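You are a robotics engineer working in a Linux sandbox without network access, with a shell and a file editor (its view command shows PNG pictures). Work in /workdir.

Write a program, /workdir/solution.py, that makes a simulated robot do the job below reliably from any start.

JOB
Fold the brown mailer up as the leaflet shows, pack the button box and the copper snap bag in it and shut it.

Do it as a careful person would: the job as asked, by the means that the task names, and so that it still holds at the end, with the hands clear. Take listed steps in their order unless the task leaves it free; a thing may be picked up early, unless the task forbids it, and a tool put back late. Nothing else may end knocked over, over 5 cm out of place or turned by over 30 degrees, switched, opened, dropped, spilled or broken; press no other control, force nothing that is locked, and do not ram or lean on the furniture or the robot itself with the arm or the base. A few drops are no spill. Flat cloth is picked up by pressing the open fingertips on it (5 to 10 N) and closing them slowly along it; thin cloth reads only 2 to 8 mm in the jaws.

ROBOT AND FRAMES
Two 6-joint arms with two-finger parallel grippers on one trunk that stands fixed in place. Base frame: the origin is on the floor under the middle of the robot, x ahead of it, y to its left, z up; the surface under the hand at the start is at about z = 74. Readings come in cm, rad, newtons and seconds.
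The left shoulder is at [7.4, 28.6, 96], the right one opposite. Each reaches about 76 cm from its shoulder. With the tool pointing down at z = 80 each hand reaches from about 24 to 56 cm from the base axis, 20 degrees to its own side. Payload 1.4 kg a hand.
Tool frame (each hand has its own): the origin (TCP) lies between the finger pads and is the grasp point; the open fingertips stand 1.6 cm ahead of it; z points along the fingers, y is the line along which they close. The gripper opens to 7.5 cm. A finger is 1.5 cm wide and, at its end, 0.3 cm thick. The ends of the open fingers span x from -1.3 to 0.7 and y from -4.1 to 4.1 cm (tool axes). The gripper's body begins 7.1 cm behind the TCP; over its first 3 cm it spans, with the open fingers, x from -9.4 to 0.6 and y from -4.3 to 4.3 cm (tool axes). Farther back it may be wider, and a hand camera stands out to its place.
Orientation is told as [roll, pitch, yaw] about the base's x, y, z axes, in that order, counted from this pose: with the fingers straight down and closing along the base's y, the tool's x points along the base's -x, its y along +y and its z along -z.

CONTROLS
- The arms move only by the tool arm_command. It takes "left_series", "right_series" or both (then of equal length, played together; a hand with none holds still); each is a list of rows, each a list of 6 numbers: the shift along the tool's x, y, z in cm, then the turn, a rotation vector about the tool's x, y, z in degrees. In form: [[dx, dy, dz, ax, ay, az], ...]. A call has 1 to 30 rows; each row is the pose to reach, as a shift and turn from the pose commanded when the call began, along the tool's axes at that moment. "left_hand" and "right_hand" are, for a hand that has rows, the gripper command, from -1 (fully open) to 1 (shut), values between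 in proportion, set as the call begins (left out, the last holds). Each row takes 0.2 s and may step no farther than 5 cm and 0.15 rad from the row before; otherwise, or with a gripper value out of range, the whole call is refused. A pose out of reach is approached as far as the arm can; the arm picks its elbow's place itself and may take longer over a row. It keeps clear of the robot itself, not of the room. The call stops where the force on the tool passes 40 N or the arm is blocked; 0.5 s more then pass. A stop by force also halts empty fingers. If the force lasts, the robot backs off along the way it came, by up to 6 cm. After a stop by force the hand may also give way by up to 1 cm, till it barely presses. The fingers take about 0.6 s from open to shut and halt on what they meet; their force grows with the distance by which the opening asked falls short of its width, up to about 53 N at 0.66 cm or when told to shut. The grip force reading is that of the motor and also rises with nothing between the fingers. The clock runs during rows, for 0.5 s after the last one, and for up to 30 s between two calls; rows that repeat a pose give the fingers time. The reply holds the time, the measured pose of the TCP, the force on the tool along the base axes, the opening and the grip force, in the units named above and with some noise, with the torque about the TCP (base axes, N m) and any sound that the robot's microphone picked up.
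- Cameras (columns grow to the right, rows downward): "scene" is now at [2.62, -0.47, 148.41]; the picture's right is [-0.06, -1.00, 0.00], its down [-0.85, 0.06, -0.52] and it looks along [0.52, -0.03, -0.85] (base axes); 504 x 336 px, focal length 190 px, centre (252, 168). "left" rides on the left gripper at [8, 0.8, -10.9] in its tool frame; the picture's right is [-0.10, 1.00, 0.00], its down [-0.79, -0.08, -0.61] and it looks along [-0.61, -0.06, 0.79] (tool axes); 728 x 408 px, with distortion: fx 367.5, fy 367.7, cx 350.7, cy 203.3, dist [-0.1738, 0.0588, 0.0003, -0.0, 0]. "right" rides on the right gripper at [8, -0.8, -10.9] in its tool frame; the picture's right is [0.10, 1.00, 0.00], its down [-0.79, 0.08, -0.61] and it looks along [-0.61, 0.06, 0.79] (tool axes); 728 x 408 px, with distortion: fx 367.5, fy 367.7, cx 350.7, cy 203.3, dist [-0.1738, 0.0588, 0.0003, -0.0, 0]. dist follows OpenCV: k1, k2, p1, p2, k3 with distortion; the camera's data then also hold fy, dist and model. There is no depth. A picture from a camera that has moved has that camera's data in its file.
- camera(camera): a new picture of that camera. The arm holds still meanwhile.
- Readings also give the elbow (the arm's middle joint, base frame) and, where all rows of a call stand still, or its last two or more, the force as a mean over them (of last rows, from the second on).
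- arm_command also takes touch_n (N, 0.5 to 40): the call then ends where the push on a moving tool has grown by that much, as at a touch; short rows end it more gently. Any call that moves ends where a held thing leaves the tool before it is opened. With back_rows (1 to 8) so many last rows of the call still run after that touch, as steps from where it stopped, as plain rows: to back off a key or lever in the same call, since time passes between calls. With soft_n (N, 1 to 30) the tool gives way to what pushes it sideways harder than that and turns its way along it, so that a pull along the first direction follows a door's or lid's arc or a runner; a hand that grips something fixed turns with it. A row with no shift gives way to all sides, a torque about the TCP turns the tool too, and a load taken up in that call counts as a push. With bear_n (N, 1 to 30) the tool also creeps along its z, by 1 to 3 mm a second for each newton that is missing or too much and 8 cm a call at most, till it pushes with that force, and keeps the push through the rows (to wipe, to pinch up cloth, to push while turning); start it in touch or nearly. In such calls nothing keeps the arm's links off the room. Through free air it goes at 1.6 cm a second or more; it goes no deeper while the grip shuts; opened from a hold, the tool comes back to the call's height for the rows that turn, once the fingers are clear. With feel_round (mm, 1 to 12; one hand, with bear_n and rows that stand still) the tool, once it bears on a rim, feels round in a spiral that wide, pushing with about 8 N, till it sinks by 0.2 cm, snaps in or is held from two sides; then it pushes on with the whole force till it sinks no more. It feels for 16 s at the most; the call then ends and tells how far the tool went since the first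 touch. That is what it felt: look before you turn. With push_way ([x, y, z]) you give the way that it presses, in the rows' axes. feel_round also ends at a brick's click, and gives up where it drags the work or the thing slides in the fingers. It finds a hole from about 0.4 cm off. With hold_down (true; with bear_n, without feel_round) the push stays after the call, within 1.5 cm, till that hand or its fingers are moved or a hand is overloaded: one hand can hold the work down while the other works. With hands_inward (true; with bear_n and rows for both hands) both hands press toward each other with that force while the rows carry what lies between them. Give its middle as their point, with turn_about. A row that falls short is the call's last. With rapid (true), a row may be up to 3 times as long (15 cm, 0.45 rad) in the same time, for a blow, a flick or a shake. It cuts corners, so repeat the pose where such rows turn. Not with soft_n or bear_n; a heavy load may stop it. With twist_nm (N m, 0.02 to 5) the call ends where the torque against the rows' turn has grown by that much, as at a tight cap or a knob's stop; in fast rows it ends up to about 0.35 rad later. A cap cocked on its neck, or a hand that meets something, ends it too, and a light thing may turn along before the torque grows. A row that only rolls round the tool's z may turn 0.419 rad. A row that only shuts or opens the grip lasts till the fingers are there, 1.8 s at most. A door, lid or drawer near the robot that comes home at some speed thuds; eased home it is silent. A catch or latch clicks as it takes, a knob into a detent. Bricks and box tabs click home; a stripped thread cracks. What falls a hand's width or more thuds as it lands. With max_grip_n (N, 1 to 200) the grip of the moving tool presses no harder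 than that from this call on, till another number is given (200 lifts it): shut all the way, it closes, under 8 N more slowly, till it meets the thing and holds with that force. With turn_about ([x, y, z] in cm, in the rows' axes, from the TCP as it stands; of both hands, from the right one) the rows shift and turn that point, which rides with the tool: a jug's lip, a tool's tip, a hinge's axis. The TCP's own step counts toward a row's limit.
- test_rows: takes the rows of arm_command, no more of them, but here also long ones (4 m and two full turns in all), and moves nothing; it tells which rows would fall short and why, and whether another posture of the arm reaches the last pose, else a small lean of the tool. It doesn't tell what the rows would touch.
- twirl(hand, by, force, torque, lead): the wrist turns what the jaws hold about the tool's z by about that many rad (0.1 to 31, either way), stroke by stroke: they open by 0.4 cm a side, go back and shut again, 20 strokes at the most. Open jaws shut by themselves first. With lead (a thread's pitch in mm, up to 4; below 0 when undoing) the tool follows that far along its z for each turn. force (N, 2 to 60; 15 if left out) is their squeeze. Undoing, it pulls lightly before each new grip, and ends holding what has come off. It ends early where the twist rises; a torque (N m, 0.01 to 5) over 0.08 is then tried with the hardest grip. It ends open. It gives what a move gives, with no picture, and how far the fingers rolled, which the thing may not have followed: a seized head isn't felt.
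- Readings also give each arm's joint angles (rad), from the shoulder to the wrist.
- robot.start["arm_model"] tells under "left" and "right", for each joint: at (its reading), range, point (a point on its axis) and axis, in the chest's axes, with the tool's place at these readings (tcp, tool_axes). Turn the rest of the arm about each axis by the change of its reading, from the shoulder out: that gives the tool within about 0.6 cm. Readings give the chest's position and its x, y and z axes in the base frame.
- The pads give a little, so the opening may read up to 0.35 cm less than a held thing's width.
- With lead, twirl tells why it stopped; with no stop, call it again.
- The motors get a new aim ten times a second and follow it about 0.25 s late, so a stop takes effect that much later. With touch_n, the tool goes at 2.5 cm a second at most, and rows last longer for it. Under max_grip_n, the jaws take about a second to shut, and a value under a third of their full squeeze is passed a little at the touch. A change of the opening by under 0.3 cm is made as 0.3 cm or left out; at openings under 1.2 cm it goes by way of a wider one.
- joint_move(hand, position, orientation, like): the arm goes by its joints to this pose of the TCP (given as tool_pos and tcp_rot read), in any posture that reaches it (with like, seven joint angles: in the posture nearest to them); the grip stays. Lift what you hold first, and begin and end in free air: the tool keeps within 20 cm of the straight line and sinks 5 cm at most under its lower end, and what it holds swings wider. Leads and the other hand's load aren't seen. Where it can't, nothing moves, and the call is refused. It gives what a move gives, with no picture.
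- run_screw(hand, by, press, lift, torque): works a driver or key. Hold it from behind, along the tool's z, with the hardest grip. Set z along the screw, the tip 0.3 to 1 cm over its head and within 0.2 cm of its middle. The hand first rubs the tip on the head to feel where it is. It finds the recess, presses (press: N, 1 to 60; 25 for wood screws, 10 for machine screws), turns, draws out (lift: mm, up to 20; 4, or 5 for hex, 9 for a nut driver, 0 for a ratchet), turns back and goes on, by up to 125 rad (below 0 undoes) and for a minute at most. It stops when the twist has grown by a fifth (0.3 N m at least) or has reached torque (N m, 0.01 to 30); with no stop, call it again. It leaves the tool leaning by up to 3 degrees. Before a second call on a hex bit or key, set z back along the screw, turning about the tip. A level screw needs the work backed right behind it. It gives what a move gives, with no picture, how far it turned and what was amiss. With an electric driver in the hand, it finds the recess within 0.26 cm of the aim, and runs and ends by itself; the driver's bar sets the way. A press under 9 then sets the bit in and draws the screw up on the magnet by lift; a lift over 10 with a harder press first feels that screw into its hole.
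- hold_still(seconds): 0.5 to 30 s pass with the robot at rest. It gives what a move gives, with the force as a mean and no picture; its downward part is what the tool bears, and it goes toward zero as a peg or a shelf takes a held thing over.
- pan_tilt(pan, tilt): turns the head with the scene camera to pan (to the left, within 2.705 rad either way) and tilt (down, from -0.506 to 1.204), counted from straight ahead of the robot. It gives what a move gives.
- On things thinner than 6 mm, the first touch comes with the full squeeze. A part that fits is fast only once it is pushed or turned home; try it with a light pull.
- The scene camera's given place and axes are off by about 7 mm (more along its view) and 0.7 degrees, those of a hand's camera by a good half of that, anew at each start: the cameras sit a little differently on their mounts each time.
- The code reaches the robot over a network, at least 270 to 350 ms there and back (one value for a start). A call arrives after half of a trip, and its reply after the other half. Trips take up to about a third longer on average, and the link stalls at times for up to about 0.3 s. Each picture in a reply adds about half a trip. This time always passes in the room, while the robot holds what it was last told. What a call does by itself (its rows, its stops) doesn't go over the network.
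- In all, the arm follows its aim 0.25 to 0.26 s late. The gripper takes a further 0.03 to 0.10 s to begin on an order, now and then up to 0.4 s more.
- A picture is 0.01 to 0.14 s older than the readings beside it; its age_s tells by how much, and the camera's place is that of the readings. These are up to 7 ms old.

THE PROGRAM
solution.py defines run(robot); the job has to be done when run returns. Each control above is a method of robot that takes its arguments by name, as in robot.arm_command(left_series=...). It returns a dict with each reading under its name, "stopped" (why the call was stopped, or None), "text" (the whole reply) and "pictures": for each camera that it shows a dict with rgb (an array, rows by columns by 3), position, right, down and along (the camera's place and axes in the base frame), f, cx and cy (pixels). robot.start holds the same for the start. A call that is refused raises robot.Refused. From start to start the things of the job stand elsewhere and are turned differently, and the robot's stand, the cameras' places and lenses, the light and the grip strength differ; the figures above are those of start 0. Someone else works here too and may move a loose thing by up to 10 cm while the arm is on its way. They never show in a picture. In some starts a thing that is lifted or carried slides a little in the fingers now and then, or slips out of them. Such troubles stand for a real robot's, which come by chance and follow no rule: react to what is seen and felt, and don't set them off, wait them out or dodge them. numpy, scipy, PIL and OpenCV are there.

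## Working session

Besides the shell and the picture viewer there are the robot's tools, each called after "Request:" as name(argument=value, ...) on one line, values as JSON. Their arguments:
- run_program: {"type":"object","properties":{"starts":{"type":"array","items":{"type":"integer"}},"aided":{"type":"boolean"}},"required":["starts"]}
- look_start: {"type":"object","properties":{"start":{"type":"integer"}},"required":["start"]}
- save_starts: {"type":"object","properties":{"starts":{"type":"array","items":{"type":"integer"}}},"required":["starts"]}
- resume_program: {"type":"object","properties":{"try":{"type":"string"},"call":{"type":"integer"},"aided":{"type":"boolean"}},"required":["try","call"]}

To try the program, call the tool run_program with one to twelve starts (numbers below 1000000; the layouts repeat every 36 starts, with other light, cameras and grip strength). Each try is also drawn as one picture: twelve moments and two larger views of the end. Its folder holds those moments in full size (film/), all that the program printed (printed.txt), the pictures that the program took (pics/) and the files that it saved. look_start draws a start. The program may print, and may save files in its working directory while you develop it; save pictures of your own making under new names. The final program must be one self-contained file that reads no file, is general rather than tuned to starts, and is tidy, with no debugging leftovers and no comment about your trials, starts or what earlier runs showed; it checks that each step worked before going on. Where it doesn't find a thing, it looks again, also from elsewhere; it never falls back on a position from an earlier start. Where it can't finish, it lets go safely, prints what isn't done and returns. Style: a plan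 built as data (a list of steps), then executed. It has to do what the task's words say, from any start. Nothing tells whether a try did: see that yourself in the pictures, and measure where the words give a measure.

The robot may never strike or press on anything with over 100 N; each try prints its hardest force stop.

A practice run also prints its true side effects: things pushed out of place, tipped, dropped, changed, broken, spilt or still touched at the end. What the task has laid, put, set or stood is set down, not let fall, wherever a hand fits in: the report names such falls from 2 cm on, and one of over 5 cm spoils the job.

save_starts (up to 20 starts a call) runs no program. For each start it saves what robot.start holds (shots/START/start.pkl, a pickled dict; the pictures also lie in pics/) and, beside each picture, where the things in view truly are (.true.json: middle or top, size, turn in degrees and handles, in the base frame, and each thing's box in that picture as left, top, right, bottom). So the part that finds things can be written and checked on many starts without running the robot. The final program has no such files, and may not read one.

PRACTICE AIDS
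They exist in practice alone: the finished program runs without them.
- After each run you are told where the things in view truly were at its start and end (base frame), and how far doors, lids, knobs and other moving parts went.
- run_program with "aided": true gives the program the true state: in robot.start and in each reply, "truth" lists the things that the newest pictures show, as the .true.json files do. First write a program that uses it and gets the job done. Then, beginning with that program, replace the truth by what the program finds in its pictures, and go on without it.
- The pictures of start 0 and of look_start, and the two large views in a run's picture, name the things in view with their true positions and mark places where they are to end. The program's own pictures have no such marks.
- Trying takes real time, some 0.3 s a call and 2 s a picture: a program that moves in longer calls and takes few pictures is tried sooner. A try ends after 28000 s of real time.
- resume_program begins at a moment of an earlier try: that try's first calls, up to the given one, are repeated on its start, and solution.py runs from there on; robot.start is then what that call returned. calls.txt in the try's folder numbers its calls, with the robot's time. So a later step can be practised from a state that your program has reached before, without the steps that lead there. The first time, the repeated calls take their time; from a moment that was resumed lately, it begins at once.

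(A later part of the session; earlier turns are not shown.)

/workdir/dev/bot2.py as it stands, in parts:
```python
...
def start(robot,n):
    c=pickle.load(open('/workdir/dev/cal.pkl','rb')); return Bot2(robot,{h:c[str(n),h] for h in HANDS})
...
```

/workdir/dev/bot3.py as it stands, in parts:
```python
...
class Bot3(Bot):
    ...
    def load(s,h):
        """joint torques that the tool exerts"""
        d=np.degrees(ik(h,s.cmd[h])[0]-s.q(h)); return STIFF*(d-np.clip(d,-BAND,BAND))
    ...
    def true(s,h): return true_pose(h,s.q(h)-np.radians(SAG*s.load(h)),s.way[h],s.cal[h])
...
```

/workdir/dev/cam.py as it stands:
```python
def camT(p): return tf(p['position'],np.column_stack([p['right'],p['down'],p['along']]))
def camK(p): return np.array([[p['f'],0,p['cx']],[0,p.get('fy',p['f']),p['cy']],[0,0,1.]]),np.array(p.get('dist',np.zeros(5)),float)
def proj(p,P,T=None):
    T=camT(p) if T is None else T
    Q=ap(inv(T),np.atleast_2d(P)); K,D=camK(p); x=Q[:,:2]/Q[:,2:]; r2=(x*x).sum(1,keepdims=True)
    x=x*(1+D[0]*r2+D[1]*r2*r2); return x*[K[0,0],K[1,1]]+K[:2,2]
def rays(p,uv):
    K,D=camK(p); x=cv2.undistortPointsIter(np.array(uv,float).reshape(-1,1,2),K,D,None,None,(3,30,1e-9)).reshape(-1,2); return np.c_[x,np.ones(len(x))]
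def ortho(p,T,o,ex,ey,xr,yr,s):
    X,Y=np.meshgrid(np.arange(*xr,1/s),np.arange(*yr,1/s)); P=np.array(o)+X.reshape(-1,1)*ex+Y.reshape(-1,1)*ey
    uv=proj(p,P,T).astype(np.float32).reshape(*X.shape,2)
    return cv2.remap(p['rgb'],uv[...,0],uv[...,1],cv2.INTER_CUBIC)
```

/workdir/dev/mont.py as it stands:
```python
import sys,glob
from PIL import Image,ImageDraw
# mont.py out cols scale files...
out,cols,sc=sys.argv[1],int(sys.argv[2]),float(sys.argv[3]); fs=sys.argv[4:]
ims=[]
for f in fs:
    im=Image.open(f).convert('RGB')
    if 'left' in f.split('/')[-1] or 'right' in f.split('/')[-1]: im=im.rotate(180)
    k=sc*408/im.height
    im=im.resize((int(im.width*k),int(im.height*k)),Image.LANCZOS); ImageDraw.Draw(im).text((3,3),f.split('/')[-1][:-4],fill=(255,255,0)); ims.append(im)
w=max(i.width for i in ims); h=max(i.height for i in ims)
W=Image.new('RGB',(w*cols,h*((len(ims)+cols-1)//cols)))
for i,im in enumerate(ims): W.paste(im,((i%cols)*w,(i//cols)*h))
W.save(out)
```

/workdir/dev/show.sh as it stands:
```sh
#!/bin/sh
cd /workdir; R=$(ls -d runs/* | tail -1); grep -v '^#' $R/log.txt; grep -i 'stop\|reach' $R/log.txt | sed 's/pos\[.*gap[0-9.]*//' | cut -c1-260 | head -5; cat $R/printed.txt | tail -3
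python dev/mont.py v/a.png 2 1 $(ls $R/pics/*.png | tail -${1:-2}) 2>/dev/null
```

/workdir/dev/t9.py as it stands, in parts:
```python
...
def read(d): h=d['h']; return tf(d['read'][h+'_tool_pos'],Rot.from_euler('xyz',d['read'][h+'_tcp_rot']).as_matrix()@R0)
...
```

Request:
resume_program(try="073_start31", call=231, aided=true)

```text
start 31: the program ran to its end; ended at 700 s after 11 calls; force stops 0; side effects: none; picture: runs/074_start31/film.png
truly, at the start (base frame, cm): brown mailer middle [46.1, 10.5, 74.1], turned 17.0 degrees; button box middle [44.4, -37.6, 74.9], turned -140.0 degrees; brown mailer inside top [46.0, 10.9, 74.3], turned 17.0 degrees; copper snap bag middle [41.7, 44.8, 74.9], turned 41.0 degrees; knurled mast rod middle [31.5, -51.0, 81.0], turned -90.0 degrees; plain mast rod middle [31.5, -56.5, 81.0], turned -90.0 degrees; teal thread cone middle [41.5, -49.2, 79.6], turned 120.0 degrees; peg block middle [31.5, -56.0, 75.2], turned -90.0 degrees; brown mailer left lid wing middle [31.8, 23.1, 74.1], turned to 0.0 degrees (shut 90.0, open 0.0); orange thread cone middle [41.5, -58.5, 79.6], turned -20.0 degrees; brown mailer left back ear middle [33.5, 15.0, 74.1], turned to 0.0 degrees (shut 90.0, open 0.0); black thumb nut middle [31.5, -61.5, 76.1], turned -90.0 degrees; brown mailer lid middle [41.3, 26.0, 74.1], turned to -0.0 degrees (shut 90.0, open 0.0); brown mailer tuck flap middle [39.1, 33.3, 74.1], turned to -0.0 degrees (shut 90.0, open 0.0); purple thread cone middle [51.0, -49.2, 79.6], turned 50.0 degrees; brown mailer back wall middle [43.7, 18.3, 74.1], turned to -0.0 degrees (shut 90.0, open 0.0)
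truly, at the end (base frame, cm): button box middle [44.4, -37.6, 74.9], turned -140.0 degrees; copper snap bag middle [41.7, 44.8, 74.9], turned 41.0 degrees; knurled mast rod middle [31.5, -51.0, 81.0], turned -90.0 degrees; plain mast rod middle [31.5, -56.5, 81.0], turned -90.0 degrees; teal thread cone middle [41.5, -49.2, 79.6], turned 120.0 degrees; peg block middle [31.5, -56.0, 75.2], turned -90.0 degrees; orange thread cone middle [41.5, -58.5, 79.6], turned -20.0 degrees; black thumb nut middle [31.5, -61.5, 76.1], turned -90.0 degrees; purple thread cone middle [51.0, -49.2, 79.6], turned 50.0 degrees; brown mailer right wall top middle [41.4, -9.8, 80.3], turned to 77.7 degrees (shut 90.0, open 0.0); yellow thread cone middle [51.0, -58.5, 79.6], turned -90.0 degrees; brown mailer right outer wall middle [41.4, -10.1, 77.2], turned to 89.7 degrees (shut 90.0, open 0.0); brown mailer right inner wall middle [41.4, -9.4, 77.4], turned to 101.5 degrees (shut 90.0, open 0.0); brown mailer left wall top middle [41.4, 7.3, 80.2], turned to 93.2 degrees (shut 90.0, open 0.0); brown mailer right lid wing middle [41.5, -8.8, 77.8], turned to 93.1 degrees (shut 90.0, open 0.0); brown mailer left outer wall middle [41.4, 7.6, 77.2], turned to 89.6 degrees (shut 90.0, open 0.0)
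truly, parts that move: brown mailer left lid wing turns from 90 (shut) to 0 (open) degrees: 0 at the start, 0 to 155.1 on the way, 90.6 at the end; brown mailer left back ear turns from 90 (shut) to 0 (open) degrees: 0 at the start, 0 to 0 on the way, 0 at the end; brown mailer lid turns from 90 (shut) to 0 (open) degrees: -0 at the start, -1.5 to 91.4 on the way, 91.4 at the end; brown mailer tuck flap turns from 90 (shut) to 0 (open) degrees: -0 at the start, -0 to 125.4 on the way, 88.1 at the end; brown mailer back wall turns from 90 (shut) to 0 (open) degrees: -0 at the start, -0 to 91.3 on the way, 91.2 at the end; brown mailer left wall top turns from 90 (shut) to 0 (open) degrees: 93.4 at the start, 93.2 to 93.4 on the way, 93.2 at the end; brown mailer right lid wing turns from 90 (shut) to 0 (open) degrees: 1.3 at the start, 1.3 to 159.2 on the way, 93.1 at the end; brown mailer right wall top turns from 90 (shut) to 0 (open) degrees: 77.7 at the start, 77.6 to 77.7 on the way, 77.7 at the end
dict_keys(['button box', 'copper snap bag', 'knurled mast rod', 'plain mast rod', 'teal thread cone', 'peg block', 'orange thread cone', 'black thumb nut', 'purple thread cone', 'yellow thread cone', 'brown mailer right wall top', 'brown mailer right outer wall', 'brown mailer right lid wing', 'brown mailer left wall top', 'brown mailer left outer wall', 'brown mailer left lid wing', 'brown mailer', 'brown mailer lid', 'brown mailer tuck flap', 'brown mailer front wall', 'brown mailer back wall', 'mailer leaflet', 'brown mailer left inner wall', 'brown mailer left front ear'])
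```

```bash
sh /workdir/dev/show.sh 4
```

```text
> pressed | front=89 back=91 lid=91 tuck=88 outerR=90 topR=78 wingR=93 outerL=90 topL=93 wingL=91 | r 0.5,-3.7,6.3 F -0.3,0.3,-9.6 g 0.0  
> held |  | r 0.5,-3.7,6.3 F -0.2,0.3,-9.4 g 0.0  
> off |  | r -0.0,-3.0,11.6 F 0.0,-0.0,0.1 g 0.0  
> end | innerL=86 fearL=89 | r 37.3,-14.2,21.6 F 0.0,0.0,-0.1 g 0.0  
dict_keys(['button box', 'copper snap bag', 'knurled mast rod', 'plain mast rod', 'teal thread cone', 'peg block', 'orange thread cone', 'black thumb nut', 'purple thread cone', 'yellow thread cone', 'brown mailer right wall top', 'brown mailer right outer wall', 'brown mailer right lid wing', 'brown mailer left wall top', 'brown mailer left outer wall', 'brown mailer left lid wing', 'brown mailer', 'brown mailer lid', 'brown mailer tuck flap', 'brown mailer front wall', 'brown mailer back wall', 'mailer leaflet', 'brown mailer left inner wall', 'brown mailer left front ear'])
```

View /workdir/v/a.png

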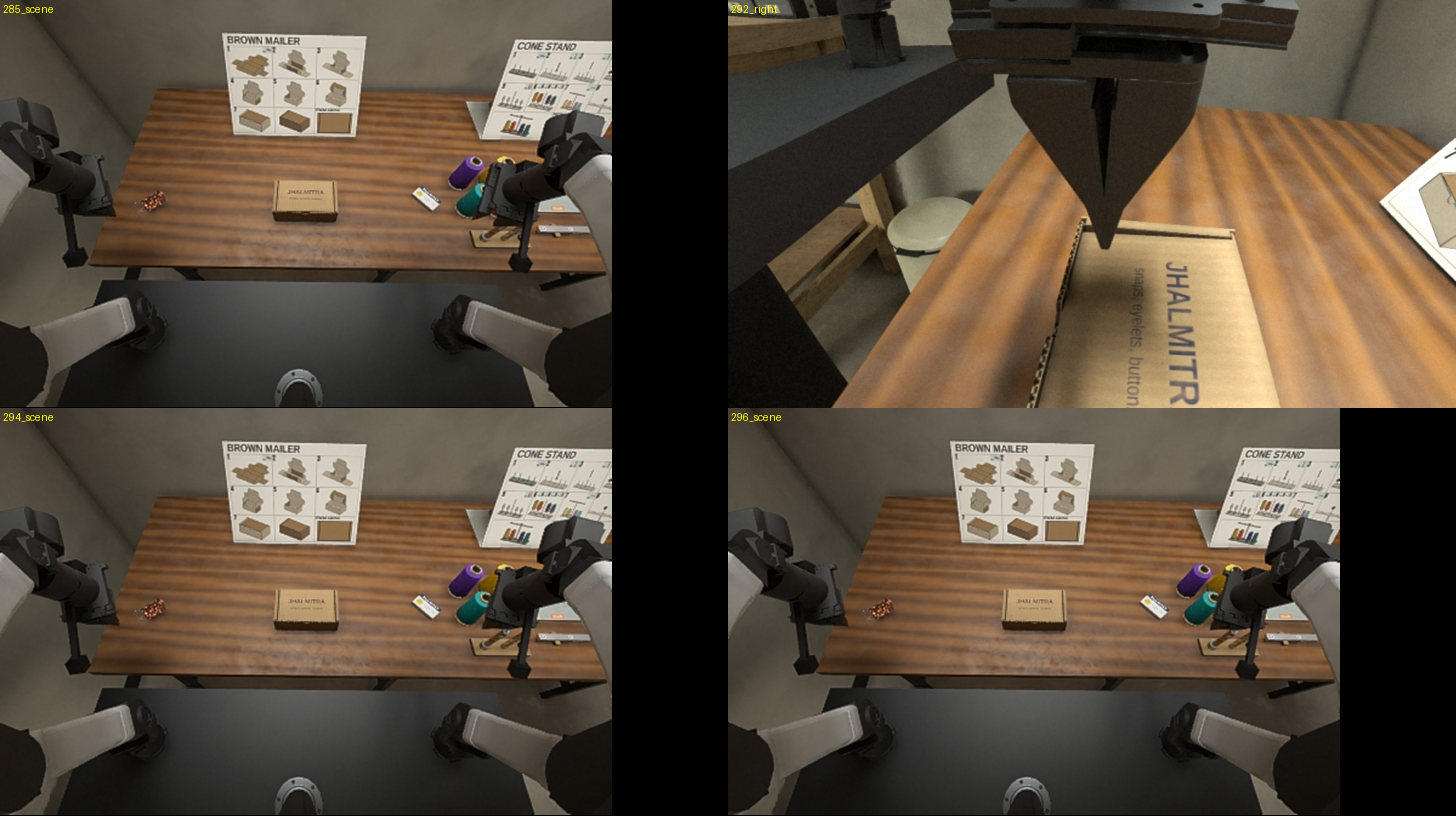

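```bash
cd /workdir/dev; cat e11.py e12.py e13.py; cat fit.py; cat t9.py
```

```text
def run(robot):
    b=Bot3(robot,31); X=[-1,0,0]
    b.park(); b.pic('scene'); b.sync()
    for i in range(3):
        k=angs(b)['tuck']
        if k<18: lift(b,'left',[0,1,0],X,21.2,26.75,k,45 if k<6 else 58,2.5)
    if angs(b)['tuck']<12: return
    drag(b,'left',[0,1,0],X,21.2,26.75,angs(b)['tuck'],tf([40,-6,74]),2.5)
    b.park('left'); b.pic('scene'); b.sync()
    for i in range(3):
        k=angs(b)['front']
        if k<18: lift(b,'right',[0,-1,0],X,5.17,11.21,k,45 if k<6 else 58,4)
    b.park(); b.pic('scene')
def run(robot):
    b=Bot3(robot,31); X=[-1,0,0]; b.sync(); f,k='right','left'
    F,B=flap([0,-1,0],X),flap([0,1,0],X)
    hold(b,k,B,2.5,55,0,12)
    b.to(f,F(14,7,55,0,2.3),1); b.do(f,[F(12.5,.6,55,0,2.3),F(9.9,.6,55,0,2.3)],step=1.2)
    b.do(f,swing(F,5.17,4.8,range(15,91,15),13,a=2.3)); b.look(f,'90')
    b.do(f,swing(F,5.17,4.8,range(105,136,15),15,a=2.3)); b.look(f,'135')
    r,w=5.17+4.6*cosd(138),.15+4.6*sind(138)
    b.do(f,F(r,w,62,0,2.3,(-6,-12))); b.look(f,'pressed')
    b.do(k,[B(2.5,.5,55),B(5,4,55),B(29,7,55),B(28,.6,55),B(24.4,.6,55)],step=2.5)
    b.do(k,swing(B,5.17,[19.2,19,18.7,18.4],[12,24,36,48],12)); b.look(k,'48')
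    b.do(k,swing(B,5.17,[18.2,18],[62,76],14)); b.look(k,'76')
    b.do(k,swing(B,5.17,[17.7,17.4,17.2],[88,100,110],14)); b.look(k,'110')
    b.call('hold_still',seconds=4)
    b.do(k,swing(B,5.17,[17.5,18,19,21,22],[100,85,70,58,45],0)+[B(22,5,58)],step=3); b.look(k,'off')
    if angs(b)['back']<25: return
    b.do(k,swing(B,5.17,5.3,[25],0,t=58)); b.look(k,'under')
    b.do(k,swing(B,5.17,5.3,[40,55,70,85,100],14)); b.look(k,'100')
    b.do(k,swing(B,5.17,5.3,[112,125,138],16)); b.look(k,'138')
    r,w=5.17+5.1*cosd(143),.15+5.1*sind(143)
    b.do(k,B(r,w,62,0,0,(-7,-14))); b.look(k,'pressed')
    b.call('hold_still',seconds=8); b.look(k,'held')
    b.run(**{k:B(r,w,62,0,0,(-9,-20)),f:F(5.17+4.6*cosd(143),.15+4.6*sind(143),62,0,2.3,(-9,-20))}); b.call('hold_still',seconds=8); b.look(k,'held more')
    b.run(**{k:B(r,w,62,0,0,(-2,-3)),f:F(5.17+4.6*cosd(143),.15+4.6*sind(143),62,0,2.3,(-2,-3))})
    b.run(**{k:swing(B,5.17,5.3,[137,120,105,90,75],0)+[B(14,9,55)],f:swing(F,5.17,4.8,[137,120,105,90,75],0,a=2.3)+[F(14,9,55)]}); b.look(f,'off')
    b.park(); b.pic('scene'); b.look(f,'end')
def run(robot):
    b=Bot3(robot,31); b.sync(); S=((-1,'left','L'),(1,'right','R'))
    turn(b,'right',tf([43.5,0,74],rotv(UP,-90)))
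    b.park(); b.pic('scene'); b.sync()
    for s,h,n in S:
        b.park(h); rel=hold3(b,other(h),-s)
        ear(b,h,s,-1); ear(b,h,s,1)
        if s>0: b.log('> call',b.n); crease(b,h,s,rel); b.log('> call',b.n); roll(b,h,s)
        rel(); b.park(); b.pic('scene'); b.sync(); b.look(h,'end')
from scipy.ndimage import map_coordinates,gaussian_filter
NAMES=list(PANELS)
def make_marks():
    rows=[]
    for i,(n,(par,pt,out,poly)) in enumerate(PANELS.items()):
        loops=[poly]+([[(s*8.0,-1.1),(s*8.0,1.1),(s*8.41,1.1),(s*8.41,-1.1)][::s] for s in (1,-1)] if n=='base' else [])
        for j,loop in enumerate(loops):
            for a,c in zip(loop,loop[1:]+loop[:1]):
                a,c=np.array(a),np.array(c); L=np.linalg.norm(c-a); t=(c-a)/L; m=max(1,round(L/.45))
                rows+=[(i,j>0,*(a+t*L*(k+.5)/m),0,*t,0) for k in range(m)]
    rows=np.array(rows); return rows[:,0].astype(int),rows[:,1]>0,rows[:,2:5],rows[:,5:8]
OWNER,HOLE,MARKS,TANG=make_marks()
POLYS=[np.array(p[3]) for p in PANELS.values()]
def inside(poly,q):
    a,c=poly[None],np.roll(poly,-1,0)[None]; x,y=q[:,:1],q[:,1:2]
    cross=(a[...,1]>y)!=(c[...,1]>y)
    return (cross&(x<a[...,0]+(y-a[...,1])*(c[...,0]-a[...,0])/(c[...,1]-a[...,1]+1e-12))).sum(1)%2==1
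def first_hit(F,eye,D):
    """panel that each ray meets first (-1: none) and how far along"""
    who=np.full(len(D),-1); far=np.full(len(D),np.inf)
    for i,T in enumerate(F):
        e=ap(inv(T),eye); d=D@T[:3,:3]; t=(np.sign(e[2])*CARD/2-e[2])/(d[:,2]+1e-12)
        ok=(t>0)&(t<far); ok[ok]=inside(POLYS[i],(e+t[:,None]*d)[ok]); who[ok]=i; far[ok]=t[ok]
    return who,far
def place(F,own,P): return np.einsum('nij,nj->ni',F[own,:3,:3],P)+F[own,:3,3]
class View:
    def __init__(s,pic):
        s.p=pic; rgb=gaussian_filter(pic['rgb'].astype(np.float32),(.7,.7,0))+6
        s.lum=np.log(rgb[...,1]); soft=gaussian_filter(rgb,(.8,.8,0))
        s.hue=soft[...,1]/soft[...,0]; s.blue=soft[...,2]/soft[...,0]; s.size=np.array(s.lum.shape[::-1])
    def at(s,im,uv): return map_coordinates(im,[uv[...,1],uv[...,0]],order=1,mode='nearest')
    def edges(s,C,ang):
        """visible edge marks: owner, point in the panel, pixel, outward normal, whether card lies behind"""
        F=np.array(list(frames(ang).values())); eye=C[:3,3]
        side=np.sign(np.einsum('ij,ij->i',F[:,:3,2],eye-F[:,:3,3]))
        P=MARKS+np.outer(side[OWNER],[0,0,CARD/2]); W=place(F,OWNER,P); Q=ap(inv(C),W)
        ok=(Q[:,2]>3)&(np.hypot(Q[:,0],Q[:,1])<1.6*Q[:,2])
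        facing=np.abs(np.einsum('ij,ij->i',F[OWNER,:3,2],W-eye))/np.linalg.norm(W-eye,axis=1); ok&=facing>.2
        uv=proj(s.p,W,C); ok&=(uv>4).all(1)&(uv<s.size-5).all(1)
        k=np.flatnonzero(ok); own,P,W,uv=OWNER[k],P[k],W[k],uv[k]; out=np.cross(TANG[k],[0,0,1])
        who,_=first_hit(F,eye,place(F,own,P-.2*out)-eye); back,far=first_hit(F,eye,place(F,own,P+.15*out)-eye)
        alike=np.abs(np.einsum('ij,ij->i',F[own,:3,2],F[back,:3,2]))>.9
        ok=(who==own)&(HOLE[k]|(back<0)|((far>.98)&~alike))
        t=proj(s.p,place(F,own,P+.05*TANG[k]),C)-uv; n=np.c_[t[:,1],-t[:,0]]/np.linalg.norm(t,axis=1,keepdims=True)
        n*=np.sign(((proj(s.p,place(F,own,P+.05*out),C)-uv)*n).sum(1))[:,None]
        return own[ok],P[ok],uv[ok],n[ok],((back>=0)&~HOLE[k])[ok]
    def strength(s,uv,n,oncard):
        a,b=s.at(s.lum,uv-n),s.at(s.lum,uv+n); d=np.where(oncard,np.abs(a-b),a-b)
        hi,ho=s.at(s.hue,uv-2.5*n),s.at(s.hue,uv+2.5*n); bi,bo=s.at(s.blue,uv-2.5*n),s.at(s.blue,uv+2.5*n)
        card=(np.abs(hi-s.tone)<.075)&(bi<.82)
        other=np.where(oncard,np.abs(ho-s.tone)<.075,ho<hi-.02)
        return np.where(card&other&(uv>2).all(-1)&(uv<s.size-3).all(-1),np.maximum(d,0),0)
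    def learn(s,C,ang):
        own,P,uv,n,on=s.edges(C,ang); q=uv-12*n; h=s.at(s.hue,q)[(s.at(s.blue,q)<.78)&(s.at(s.lum,q)>4.2)]
        s.tone=np.clip(np.percentile(h,70),.77,.92) if len(h)>10 else .84
    def shift(s,C,ang,reach,turn):
        """pixel targets for the edge marks from the best common shift and turn"""
        own,P,uv,n,on=s.edges(C,ang); k=slice(None,None,max(1,len(uv)//120)); u,m,o=uv[k],n[k],on[k]; mid=u.mean(0); best=(-1,)
        g=np.arange(-reach,reach+1,2.5); G=np.stack(np.meshgrid(g,g),-1).reshape(-1,1,2)
        for a in np.radians(np.arange(-turn,turn+.1,1.5)):
            R=np.array([[np.cos(a),np.sin(a)],[-np.sin(a),np.cos(a)]])
            sc=np.minimum(s.strength((u-mid)@R+mid+G,m*1.8,o),.25).sum(1); i=sc.argmax()
            if sc[i]>best[0]: best=(sc[i],(uv-mid)@R+mid+G[i])
        return own,P,best[1],n,np.ones(len(n))
    def match(s,C,ang,reach):
        own,P,uv,n,on=s.edges(C,ang); ts=np.arange(-reach,reach+.1,.5)
        d=s.strength(uv[:,None]+ts[:,None]*n[:,None],n[:,None],on[:,None])
        peak=np.zeros_like(d,bool); peak[:,1:-1]=(d[:,1:-1]>=d[:,:-2])&(d[:,1:-1]>=d[:,2:])
        k=(np.minimum(d,.2)*peak*(1-.5*(ts/reach)**2)).argmax(1).clip(1,len(ts)-2); i=np.arange(len(k))
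        a,b,c=d[i,k-1],d[i,k],d[i,k+1]; t=ts[k]+.25*np.clip((a-c)/(a-2*b+c-1e-9),-1,1); ok=(b>.04)&peak[i,k]
        s.seen=len(ok)
        return own[ok],P[ok],(uv+t[:,None]*n)[ok],n[ok],np.ones(ok.sum())
def solve(view,model,x,mean,info,m,scale,sigma=1.5,iters=4):
    own,P,tgt,n,w0=m
    def res(x):
        C,ang=model(x); F=np.array(list(frames(ang).values()))
        return ((proj(view.p,place(F,own,P),C)-tgt)*n).sum(1)
    r=res(x); J=np.column_stack([(res(x+1e-4*e)-r)/1e-4 for e in np.eye(len(x))])
    for it in range(iters):
        w=w0/(1+(r/scale)**2)/sigma**2; H=J.T@(w[:,None]*J)+info
        x=x-np.linalg.solve(H,J.T@(w*r)+info@(x-mean)); r=res(x)
    return x,H,r
def twist(x): return tf(x[:3],Rot.from_rotvec(x[3:6],degrees=True).as_matrix())
def overlay(view,C,ang,m=None):
    im=view.p['rgb'].copy(); own,P,uv,n,on=view.edges(C,ang)
    for q,o in zip(uv,on): cv2.circle(im,tuple((q*16).round().astype(int)),14,(255,0,255) if o else (0,0,255),-1,cv2.LINE_AA,4)
    if m is not None:
        for q in m[2]: cv2.circle(im,tuple((q*16).round().astype(int)),10,(0,255,0),-1,cv2.LINE_AA,4)
    return im
for f in('lib','cam','model','fit','arm'): exec(open(f'dev/{f}.py').read())
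from scipy.optimize import least_squares
D=pickle.load(open('dev/pnp.pkl','rb')); out={}
def read(d): h=d['h']; return tf(d['read'][h+'_tool_pos'],Rot.from_euler('xyz',d['read'][h+'_tcp_rot']).as_matrix()@R0)
for run in sorted({d['run'] for d in D}):
    for h in HANDS:
        S=[d for d in D if d['run']==run and d['h']==h]; q0=ik(h,PARK[h])[0]
        for d in S: d['q']=ik(h,read(d))[0]; d['dir']=np.tanh((d['q']-q0)/.02); q0=d['q']
        S=[d for d in S if d['n']>125]
        pred=lambda x,d:true_pose(h,d['q'],d['dir'],x)@inv(read(d))@d['C0']@twist(x[12:])
        def err(x,d): E=inv(d['C'])@pred(x,d); return np.r_[E[:3,3],Rot.from_matrix(E[:3,:3]).as_rotvec(degrees=True)]
        for d in S: d['L']=np.linalg.cholesky(np.linalg.inv(np.linalg.inv(d['H'])+np.diag(np.array([.04]*3+[.08]*3)**2))).T
        sg=np.array([1,1,1,2,2,2]+[.8,.5,.4,.4,.8,.6]+[.25,.25,.6,.2,.2,.2])
        r=least_squares(lambda x:np.concatenate([d['L']@err(x,d) for d in S]+[x/sg]),np.zeros(18),loss='soft_l1'); out[run[14:],h]=r.x
        print(run[14:],h,r.x,np.sqrt(np.diag(np.linalg.inv(r.jac.T@r.jac)))[12:])
pickle.dump(out,open('dev/cal.pkl','wb'))
```

```bash
cd /workdir; for r in 036 062 064; do echo == $r; grep -v '^#' runs/${r}_start31/log.txt | cut -c1-190 | head -40; done; python - <<'EOF'
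import json,glob
for n in range(36):
    f=glob.glob(f'/workdir/shots/{n}/**/*scene.true.json',recursive=True)[0]; T={t['name']:t for t in json.load(open(f))['things']}
    g=lambda k:(f"({T[k]['centre'][0]:.0f},{T[k]['centre'][1]:.0f}) {T[k]['yaw']:.0f}" if k in T else '-')
    print(n,g('brown mailer'),'| box',g('button box'),'| bag',g('copper snap bag'),'| leaf',g('mailer leaflet'),'| cone',max([T[k]['centre'][1] for k in T if 'cone' in k or 'rod' in k or 'peg' in k] or [0]))
EOF
```

```text
== 036
> pinched |  | tip [-2.75 20.08  0.03] F [  0.2   1.8 -19.1] gap 6.73 slid [0.1 0.2] 0.0
   outer [-2.75 26.81 -0.21] 12.3
> top | tuck=16 | tip [-2.8  20.6   0.44] F [0. 0. 0.] gap 5.83 slid [0. 0.] 0.0
> free | tuck=16 | tip [-2.34 19.63  6.52] F [-0.7  0.3  2.6] gap 7.5 slid [ 0.1 -0. ] 0.0
> pinched | tuck=17 | tip [-2.47 19.31  0.04] F [  0.1   3.4 -14.6] gap 6.93 slid [0. 0.] 0.0
   outer [-2.55 26.23 -0.2 ] 14.1
> top | tuck=51 | tip [-2.52 20.24  0.29] F [  1.    0.2 -13.5] gap 5.02 slid [ 0.1 -1.1] 0.0
> free | tuck=28 | tip [-2.36 19.45  6.59] F [-0.8  0.1  3.8] gap 7.48 slid [ 0.1 -1.1] 0.0
> gripped | tuck=30 | tip [-2.48 23.78  1.51] F [-1.   0.5 -0.4] gap 0.22 slid [0. 0.] 1.0
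> moved | tuck=31 | tip [-2.01 24.15  1.55] F [-1.4  0.9  0.6] gap 0.22 slid [0.6 0.4] 1.0
> let go | tuck=28 | tip [-2.12 27.99  8.19] F [-3.2  2.9  1.9] gap 2.42 slid [0.6 0.4] 1.0
> pinched | tuck=28 | tip [-4.83 -4.78  0.3 ] F [  0.3  -2.1 -20.5] gap 6.51 slid [-0.  -0.1] 0.0
   outer [ -4.83 -11.28   0.03] 4.4
> top | front=41 tuck=28 | tip [-5.04 -5.29  0.59] F [  1.7  -0.1 -13.9] gap 5.72 slid [0. 0.] 0.0
> free | front=15 tuck=28 | tip [-4.36 -4.49  6.77] F [0.3 0.1 0.4] gap 7.5 slid [ 0.1 -0. ] 0.0
> pinched | front=15 tuck=28 | tip [-4.77 -4.54  0.3 ] F [  0.5  -2.5 -17.8] gap 6.45 slid [-0.  -0.1] 0.0
   outer [ -4.76 -10.99   0.26] 11.8
> top | front=54 tuck=28 | tip [-4.99 -5.21  0.63] F [  1.8   0.5 -13.1] gap 5.57 slid [0. 0.] 0.0
> free | front=22 tuck=28 | tip [-4.23 -4.39  6.91] F [ 0.1  0.  -0.1] gap 7.46 slid [0. 0.] 0.0
== 062
> hold | front=22 tuck=28 | tip [-0.43  2.41  0.31] F [  0.2  -0.1 -12.6] gap 0.0 slid [0. 0.] 0.0 
> 90 | front=83 tuck=28 | tip [-2.52 -5.88  4.15] F [-0.3  3.5  0.3] gap 0.0 slid [0. 0.] 0.0 {'finger/front': -0.1}
> 135 | front=133 tuck=28 | tip [-2.57 -2.48  3.2 ] F [ 0.5  3.9 -2.1] gap 0.0 slid [0. 0.] 0.0 {'finger/front': -2.7}
> pressed | front=140 tuck=28 fearR=-10 fearL=-10 | tip [-2.75 -1.92  2.9 ] F [  1.5   4.9 -10.5] gap 0.0 slid [0. 0.] 0.0 {'finger/front': -0.5}
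> 48 | front=144 back=32 lid=13 tuck=36 fearR=-15 fearL=-15 | tip [-0.22 18.03 13.47] F [ 0.3 -2.3 -1.1] gap 0.0 slid [0.  0.1] 0.0 {'finger/tuck': -0.5}
> 76 | front=144 back=61 lid=12 tuck=38 fearR=-16 fearL=-16 | tip [-0.16  9.74 17.96] F [ 0.7 -1.6 -0.6] gap 0.0 slid [0.  0.1] 0.0 {'finger/tuck': -1.4}
> 110 | front=144 back=96 lid=12 tuck=38 fearR=-16 fearL=-16 | tip [-0.2  -0.94 17.44] F [ 0.7 -0.8 -1.5] gap 0.0 slid [0.  0.1] 0.0 {'finger/tuck': -3.9, 'body/tuck': -1.0}
> off | front=144 back=50 tuck=28 fearR=-18 fearL=-18 | tip [-0.07 21.88  4.88] F [0.2 1.  1.1] gap 0.0 slid [0.  0.1] 0.0 {'finger/tuck': 0.5}
> under | front=145 back=50 tuck=28 fearR=-18 fearL=-18 | tip [-0.12 10.14  2.07] F [ 0.7 -0.9 -0.3] gap 0.0 slid [0.  0.1] 0.0 
> 100 | front=145 back=101 tuck=28 fearR=-18 fearL=-18 | tip [-0.06  4.32  5.37] F [ 0.2 -1.6 -0.6] gap 0.0 slid [0.  0.1] 0.0 {'body/lid': -4.4, 'body/wingR': -4.4, 'body/tuck': -0.2, 'fing
> 138 | front=145 back=135 tuck=28 fearR=-19 fearL=-19 | tip [-0.11  1.41  3.96] F [ 0.1 -1.9 -1.9] gap 0.0 slid [0.  0.1] 0.0 {'finger/back': -3.1, 'finger/lid': -0.7}
> pressed | front=145 back=141 lid=-4 tuck=26 bearR=-7 fearR=-19 bearL=-7 fearL=-19 | tip [-0.35  0.84  3.58] F [  1.2  -7.4 -13.7] gap 0.0 slid [0.  0.1] 0.0 {'finger/back': -0.8, 'finger/l
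> held | front=145 back=145 lid=-9 tuck=23 bearR=-20 fearR=-20 bearL=-20 fearL=-20 | tip [-0.35  0.65  3.33] F [  0.7  -5.8 -14.1] gap 0.0 slid [0.  0.1] 0.0 
> held more | front=149 back=146 lid=-10 tuck=22 bearR=-24 fearR=-28 bearL=-24 fearL=-28 | tip [-0.49  0.52  3.23] F [  0.3  -6.5 -20.5] gap 0.0 slid [0.  0.1] 0.0 {'finger/back': -0.1, 'fin
> off | front=89 back=87 tuck=21 bearR=-11 fearR=-14 bearL=-11 fearL=-14 | tip [ -0.09 -14.02   8.93] F [ 0.  -0.1  0.1] gap 0.0 slid [0.1 0.4] -1.0 {'finger/back': 0.0, 'finger/front': 0.2,
> end | front=89 back=87 tuck=21 bearR=-11 fearR=-14 bearL=-11 fearL=-14 | tip [-13.8  -32.37  21.49] F [-0.1 -0.   0.1] gap 0.0 slid [0.1 0.4] -1.0 
== 064
> turn 17
> turn 19
> hold | front=90 back=82 lid=-1 tuck=21 bearR=-11 fearR=-14 bearL=-11 fearL=-14 wingL=1 | r 4.8,-5.0,4.0 F 0.9,-0.7,-9.2 g 0.26  
> ear top | fearL=144 | l -6.3,-2.8,1.9 F 2.1,-0.3,-1.0 g 0.0  
> ear off | fearL=85 | l -14.9,-1.8,4.9 F -1.6,-1.3,1.1 g 0.0  
> ear top | back=83 bearL=134 wingL=2 | l -6.6,3.6,2.4 F 4.1,1.7,-2.6 g 0.0 slid 0.2,0.2 -2 {'body/wingL': -1.5}
> ear off | bearL=78 | l -15.1,1.9,5.2 F 0.1,0.1,0.0 g 0.0 slid 0.2,0.2 -2 {'body/wingL': -1.5}
> end | front=87 back=82 fearL=84 | l -38.1,-16.2,21.9 F -0.0,-0.3,0.5 g 0.0  
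> hold | front=90 lid=0 wingL=1 | l -5.1,-5.3,4.1 F -0.1,0.0,-10.1 g 0.26  
> ear top | fearR=145 | r 6.2,-2.7,2.0 F -3.3,0.4,-2.0 g 0.0  
> ear off | fearR=85 | r 14.9,-2.0,5.3 F 1.2,-0.6,1.2 g 0.0  
> ear top | back=83 bearR=141 wingR=2 | r 6.6,3.8,2.4 F -3.8,1.3,-2.5 g 0.0 slid -0.2,0.1 2 {'body/wingR': -1.5}
> ear off | back=84 bearR=83 | r 15.1,1.9,4.7 F 0.2,-0.2,0.1 g 0.0 slid -0.3,0.1 2 {'body/wingR': -1.8}
> call 54
> tilt 5 | outerL=4 | l -5.6,-5.3,4.4 F 0.2,0.1,0.3 g 0.26  
> tilt 0 | outerR=6 topR=3 innerR=3 outerL=1 | l -5.3,-5.3,4.1 F 0.8,0.4,-10.9 g 0.26  
> level | back=83 outerR=90 topR=89 innerR=14 bearR=90 fearR=90 wingR=1 | r 6.0,-1.3,6.1 F -0.8,1.2,-3.4 g 0.0  
> press 12 | back=84 topR=92 innerR=22 | r 5.9,-1.1,5.8 F -0.8,-1.0,-9.9 g 0.0  
> press 22 | topR=93 | r 5.9,-1.5,5.4 F -2.2,-1.9,-19.7 g 0.0  
> held | back=86 topR=98 innerR=17 | r 5.9,-1.5,5.3 F -2.3,-1.9,-20.0 g 0.0  
> free | outerR=51 topR=57 innerR=9 bearR=83 fearR=87 | r 11.9,-1.1,9.2 F 1.8,-1.2,0.8 g 0.0  
> call 63
> upright | back=84 outerR=90 topR=72 innerR=10 bearR=90 fearR=90 | r 4.3,-0.6,7.5 F -1.3,-0.1,-0.7 g 4.99  
> 38 down | topR=95 innerR=30 | r 3.9,-0.4,4.1 F -0.5,-0.4,0.3 g 4.99  
> 54 down | back=85 topR=96 innerR=48 | r 5.5,-0.2,3.8 F -0.8,0.1,-1.7 g 3.41  
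> 70 down | topR=97 innerR=55 | r 6.3,-0.1,3.7 F -0.3,0.0,-0.7 g 2.53  
> shut | back=86 outerR=89 topR=96 innerR=66 bearR=89 fearR=89 | r 7.0,-0.1,3.8 F -0.1,0.3,-0.8 g 1.76  
> call 69
> shut 30 | topR=94 innerR=68 | r 7.0,-0.1,3.8 F -0.1,0.2,-0.6 g 1.69  
> down | innerR=69 | r 6.8,0.0,3.9 F 0.4,0.6,-10.2 g 1.67  
> rock -6 | outerR=90 topR=89 innerR=74 bearR=91 fearR=92 | r 6.7,-0.0,3.8 F 1.0,-0.4,-5.5 g 1.78  
> rock -12 | outerR=91 topR=88 innerR=75 bearR=94 fearR=96 | r 6.6,-0.0,3.5 F 0.8,-0.3,-4.5 g 2.13  
> rock -18 |  | r 6.4,-0.1,3.3 F 0.5,-0.6,-3.0 g 2.51  {'hands': 1.8}
> SOUND ['heard: click']
> open | back=88 outerR=90 topR=81 innerR=99 bearR=89 fearR=90 | r 6.7,-0.1,3.4 F -0.4,-0.2,-1.5 g 2.99  
> end | outerL=0 | r 37.9,-15.5,21.6 F 0.0,-0.1,0.1 g 2.99  
0 (51,-9) 96 | box (40,-39) 35 | bag (43,20) -64 | leaf - | cone 0
1 (40,0) 77 | box (32,-25) -86 | bag (34,36) -102 | leaf - | cone 0
2 (30,6) -63 | box (36,-25) 154 | bag (39,39) 168 | leaf - | cone 0
3 (31,4) -61 | box (43,-26) 154 | bag (37,32) 73 | leaf - | cone 0
4 (39,11) -168 | box (30,-25) 180 | bag (29,34) 160 | leaf - | cone 0
5 (35,-6) -85 | box (51,-27) -111 | bag (46,21) -175 | leaf - | cone -59.2
6 (44,-7) 68 | box (52,-38) 90 | bag (46,32) 136 | leaf - | cone 0
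7 (39,2) -97 | box (41,-31) -57 | bag (46,37) 73 | leaf - | cone 0
8 (47,6) 44 | box (44,-31) 141 | bag (50,33) -143 | leaf - | cone 0
9 (40,-0) -117 | box (52,-26) 83 | bag (37,24) 139 | leaf - | cone -54.2
10 (43,-7) -62 | box (48,-36) 29 | bag (40,25) 80 | leaf - | cone 0
11 (40,5) 47 | box (49,-29) 173 | bag (32,34) 115 | leaf - | cone 0
12 (46,-0) 101 | box (53,-29) 8 | bag (34,31) 3 | leaf - | cone -44.2
13 (32,-20) -135 | box (32,-46) -24 | bag (50,20) -4 | leaf - | cone 0
14 (46,-5) -36 | box (51,-30) -41 | bag (38,37) -134 | leaf - | cone -54.2
15 (44,-5) -127 | box (55,-29) -160 | bag (56,40) 127 | leaf - | cone 0
16 (47,-5) 88 | box (42,-48) 4 | bag (29,17) 180 | leaf - | cone 0
17 (47,-6) -4 | box (37,-25) -89 | bag (39,35) -146 | leaf - | cone 0
18 (40,2) -77 | box (44,-27) 164 | bag (31,40) -73 | leaf - | cone -44.2
19 (40,12) 138 | box (49,-16) -52 | bag (25,51) -169 | leaf - | cone -44.2
20 (40,11) -115 | box (56,-14) 53 | bag (55,37) -118 | leaf - | cone -44.2
21 (36,1) -105 | box (48,-28) 140 | bag (58,24) 25 | leaf - | cone 0
22 (48,-5) -93 | box (65,-25) 59 | bag (36,25) -5 | leaf - | cone 0
23 (31,-7) -95 | box (46,-32) -93 | bag (48,12) 145 | leaf - | cone 0
24 (46,-5) -87 | box (59,-35) 127 | bag (70,18) -75 | leaf - | cone -59.2
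25 (40,-1) 59 | box (40,-33) 125 | bag (62,19) 62 | leaf - | cone -59.2
26 (46,-2) 14 | box (42,-46) 153 | bag (45,31) 83 | leaf - | cone 0
27 (44,0) 132 | box (60,-29) 49 | bag (45,28) -166 | leaf - | cone -49.2
28 (45,-18) -40 | box (47,-46) -160 | bag (49,28) 15 | leaf - | cone -59.2
29 (43,-1) -78 | box (54,-28) -147 | bag (47,27) -24 | leaf - | cone -59.2
30 (47,3) -118 | box (41,-29) 133 | bag (54,32) -154 | leaf - | cone -54.2
31 (46,10) 17 | box (44,-38) -140 | bag (42,45) 41 | leaf - | cone -49.2
32 (45,5) -149 | box (46,-30) 25 | bag (53,34) 96 | leaf - | cone 0
33 (32,10) -69 | box (43,-35) 154 | bag (49,35) -108 | leaf - | cone -49.2
34 (53,-17) 65 | box (40,-42) 25 | bag (65,25) 138 | leaf - | cone -59.2
35 (42,-6) -109 | box (50,-41) 39 | bag (40,26) 53 | leaf - | cone -54.2
```

```bash
cd /workdir; cat dev/lay2.py; ls v | head -30; python - <<'EOF'
import cv2,numpy as np,glob
ims=[]
for n in range(36):
    f=glob.glob(f'/workdir/shots/{n}/**/*scene.png',recursive=True)[0]; im=cv2.imread(f)[20:270,30:490].copy(); cv2.putText(im,str(n),(4,20),0,.7,(0,255,255),2); ims.append(im)
for j in range(3):
    cv2.imwrite(f'v/all{j}.png',np.vstack([np.hstack(ims[j*12+r*4:j*12+r*4+4]) for r in range(3)]))
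EOF
```

```text
exec(open('dev/lib.py').read()+open('dev/cam.py').read()+open('dev/model.py').read())
import json
tiles=[]
for s in range(36):
    d=pickle.load(open(f'shots/{s}/start.pkl','rb')); p=d['pictures']['scene']
    im=ortho(p,camT(p),[0,0,74],np.array([0,-1.,0]),np.array([-1.,0,0]),(-65,65),(-95,-5),2.2)
    im=np.ascontiguousarray(im)
    c=lambda x,y:(int((65-y)*2.2),int((95-x)*2.2))
    cv2.circle(im,c(38,0),int(23*2.2),(0,255,0),1); cv2.circle(im,c(38,0),2,(0,255,0),-1)
    cv2.putText(im,str(s),(3,14),0,.5,(255,255,0),1); tiles.append(im)
cv2.imwrite('v/a.png',np.vstack([np.hstack(tiles[i:i+6]) for i in range(0,36,6)])[...,::-1])
a.png
b.png
```

View /workdir/v/all1.png

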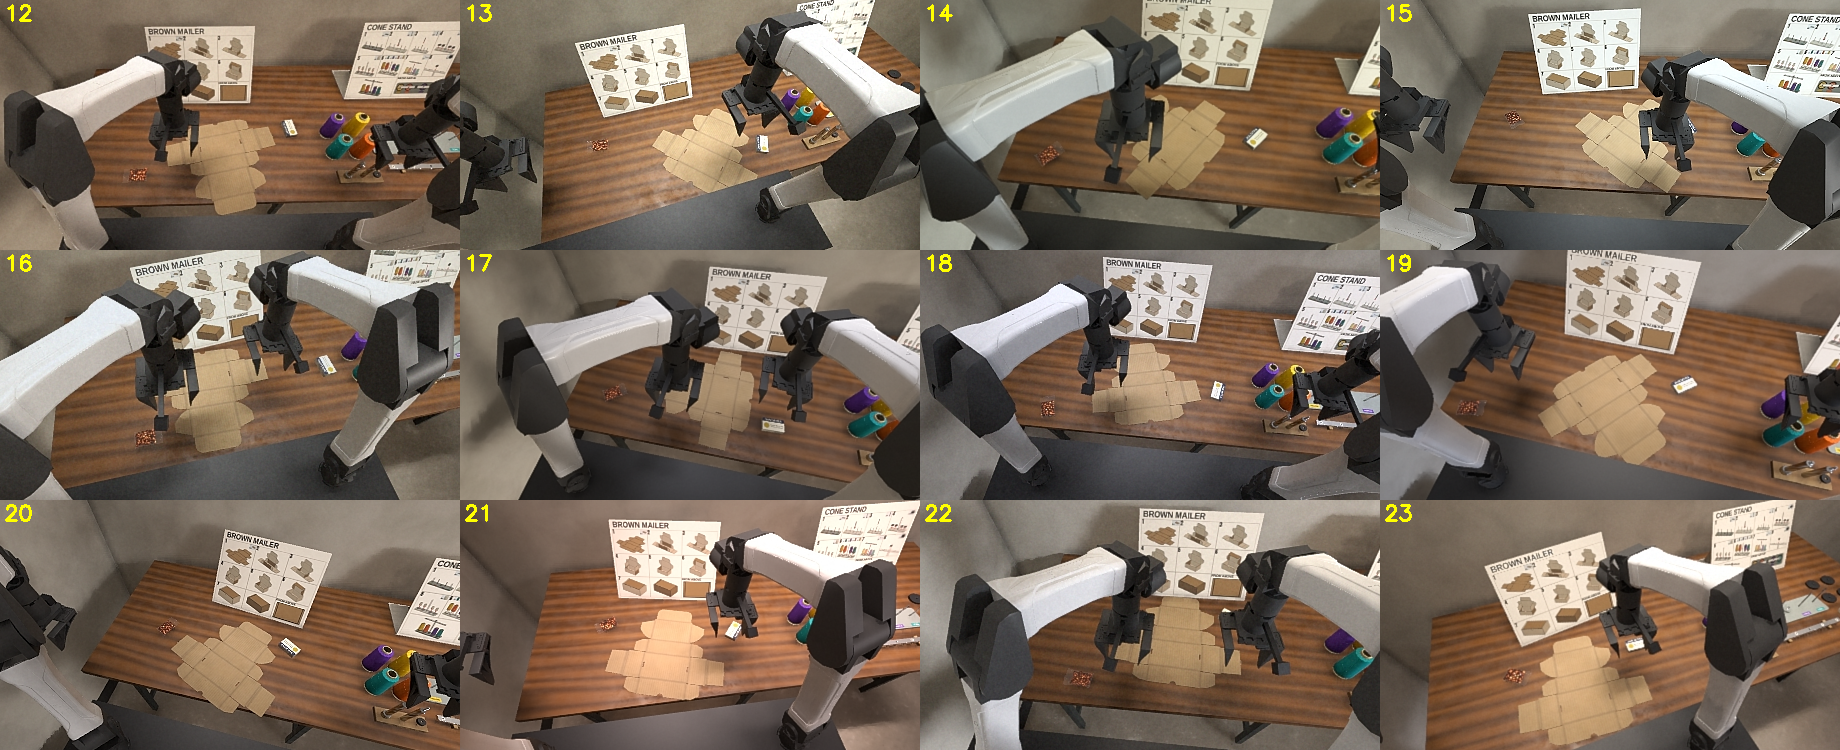

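```bash
cd /workdir; cat > dev/lay3.py <<'EOF'
exec(open('dev/lib.py').read()+open('dev/cam.py').read()+open('dev/model.py').read())
tiles=[]; S=2.3
for s in range(36):
    d=pickle.load(open(f'shots/{s}/start.pkl','rb')); p=d['pictures']['scene']
    im=np.ascontiguousarray(ortho(p,camT(p),[0,0,74],np.array([0,-1.,0]),np.array([-1.,0,0]),(-65,65),(-90,-5),S))
    c=lambda x,y:(int((65-y)*S),int((90-x)*S))
    for x in (20,40,60): cv2.line(im,c(x,65),c(x,-65),(0,255,0),1)
    for y in (-30,0,30): cv2.line(im,c(5,y),c(90,y),(0,255,0),1)
    cv2.putText(im,str(s),(3,14),0,.5,(255,255,0),1); tiles.append(im)
cv2.imwrite('v/a.png',np.vstack([np.hstack(tiles[i:i+6]) for i in range(0,36,6)])[...,::-1])
EOF
python dev/lay3.py
```

```text
(no output)
```

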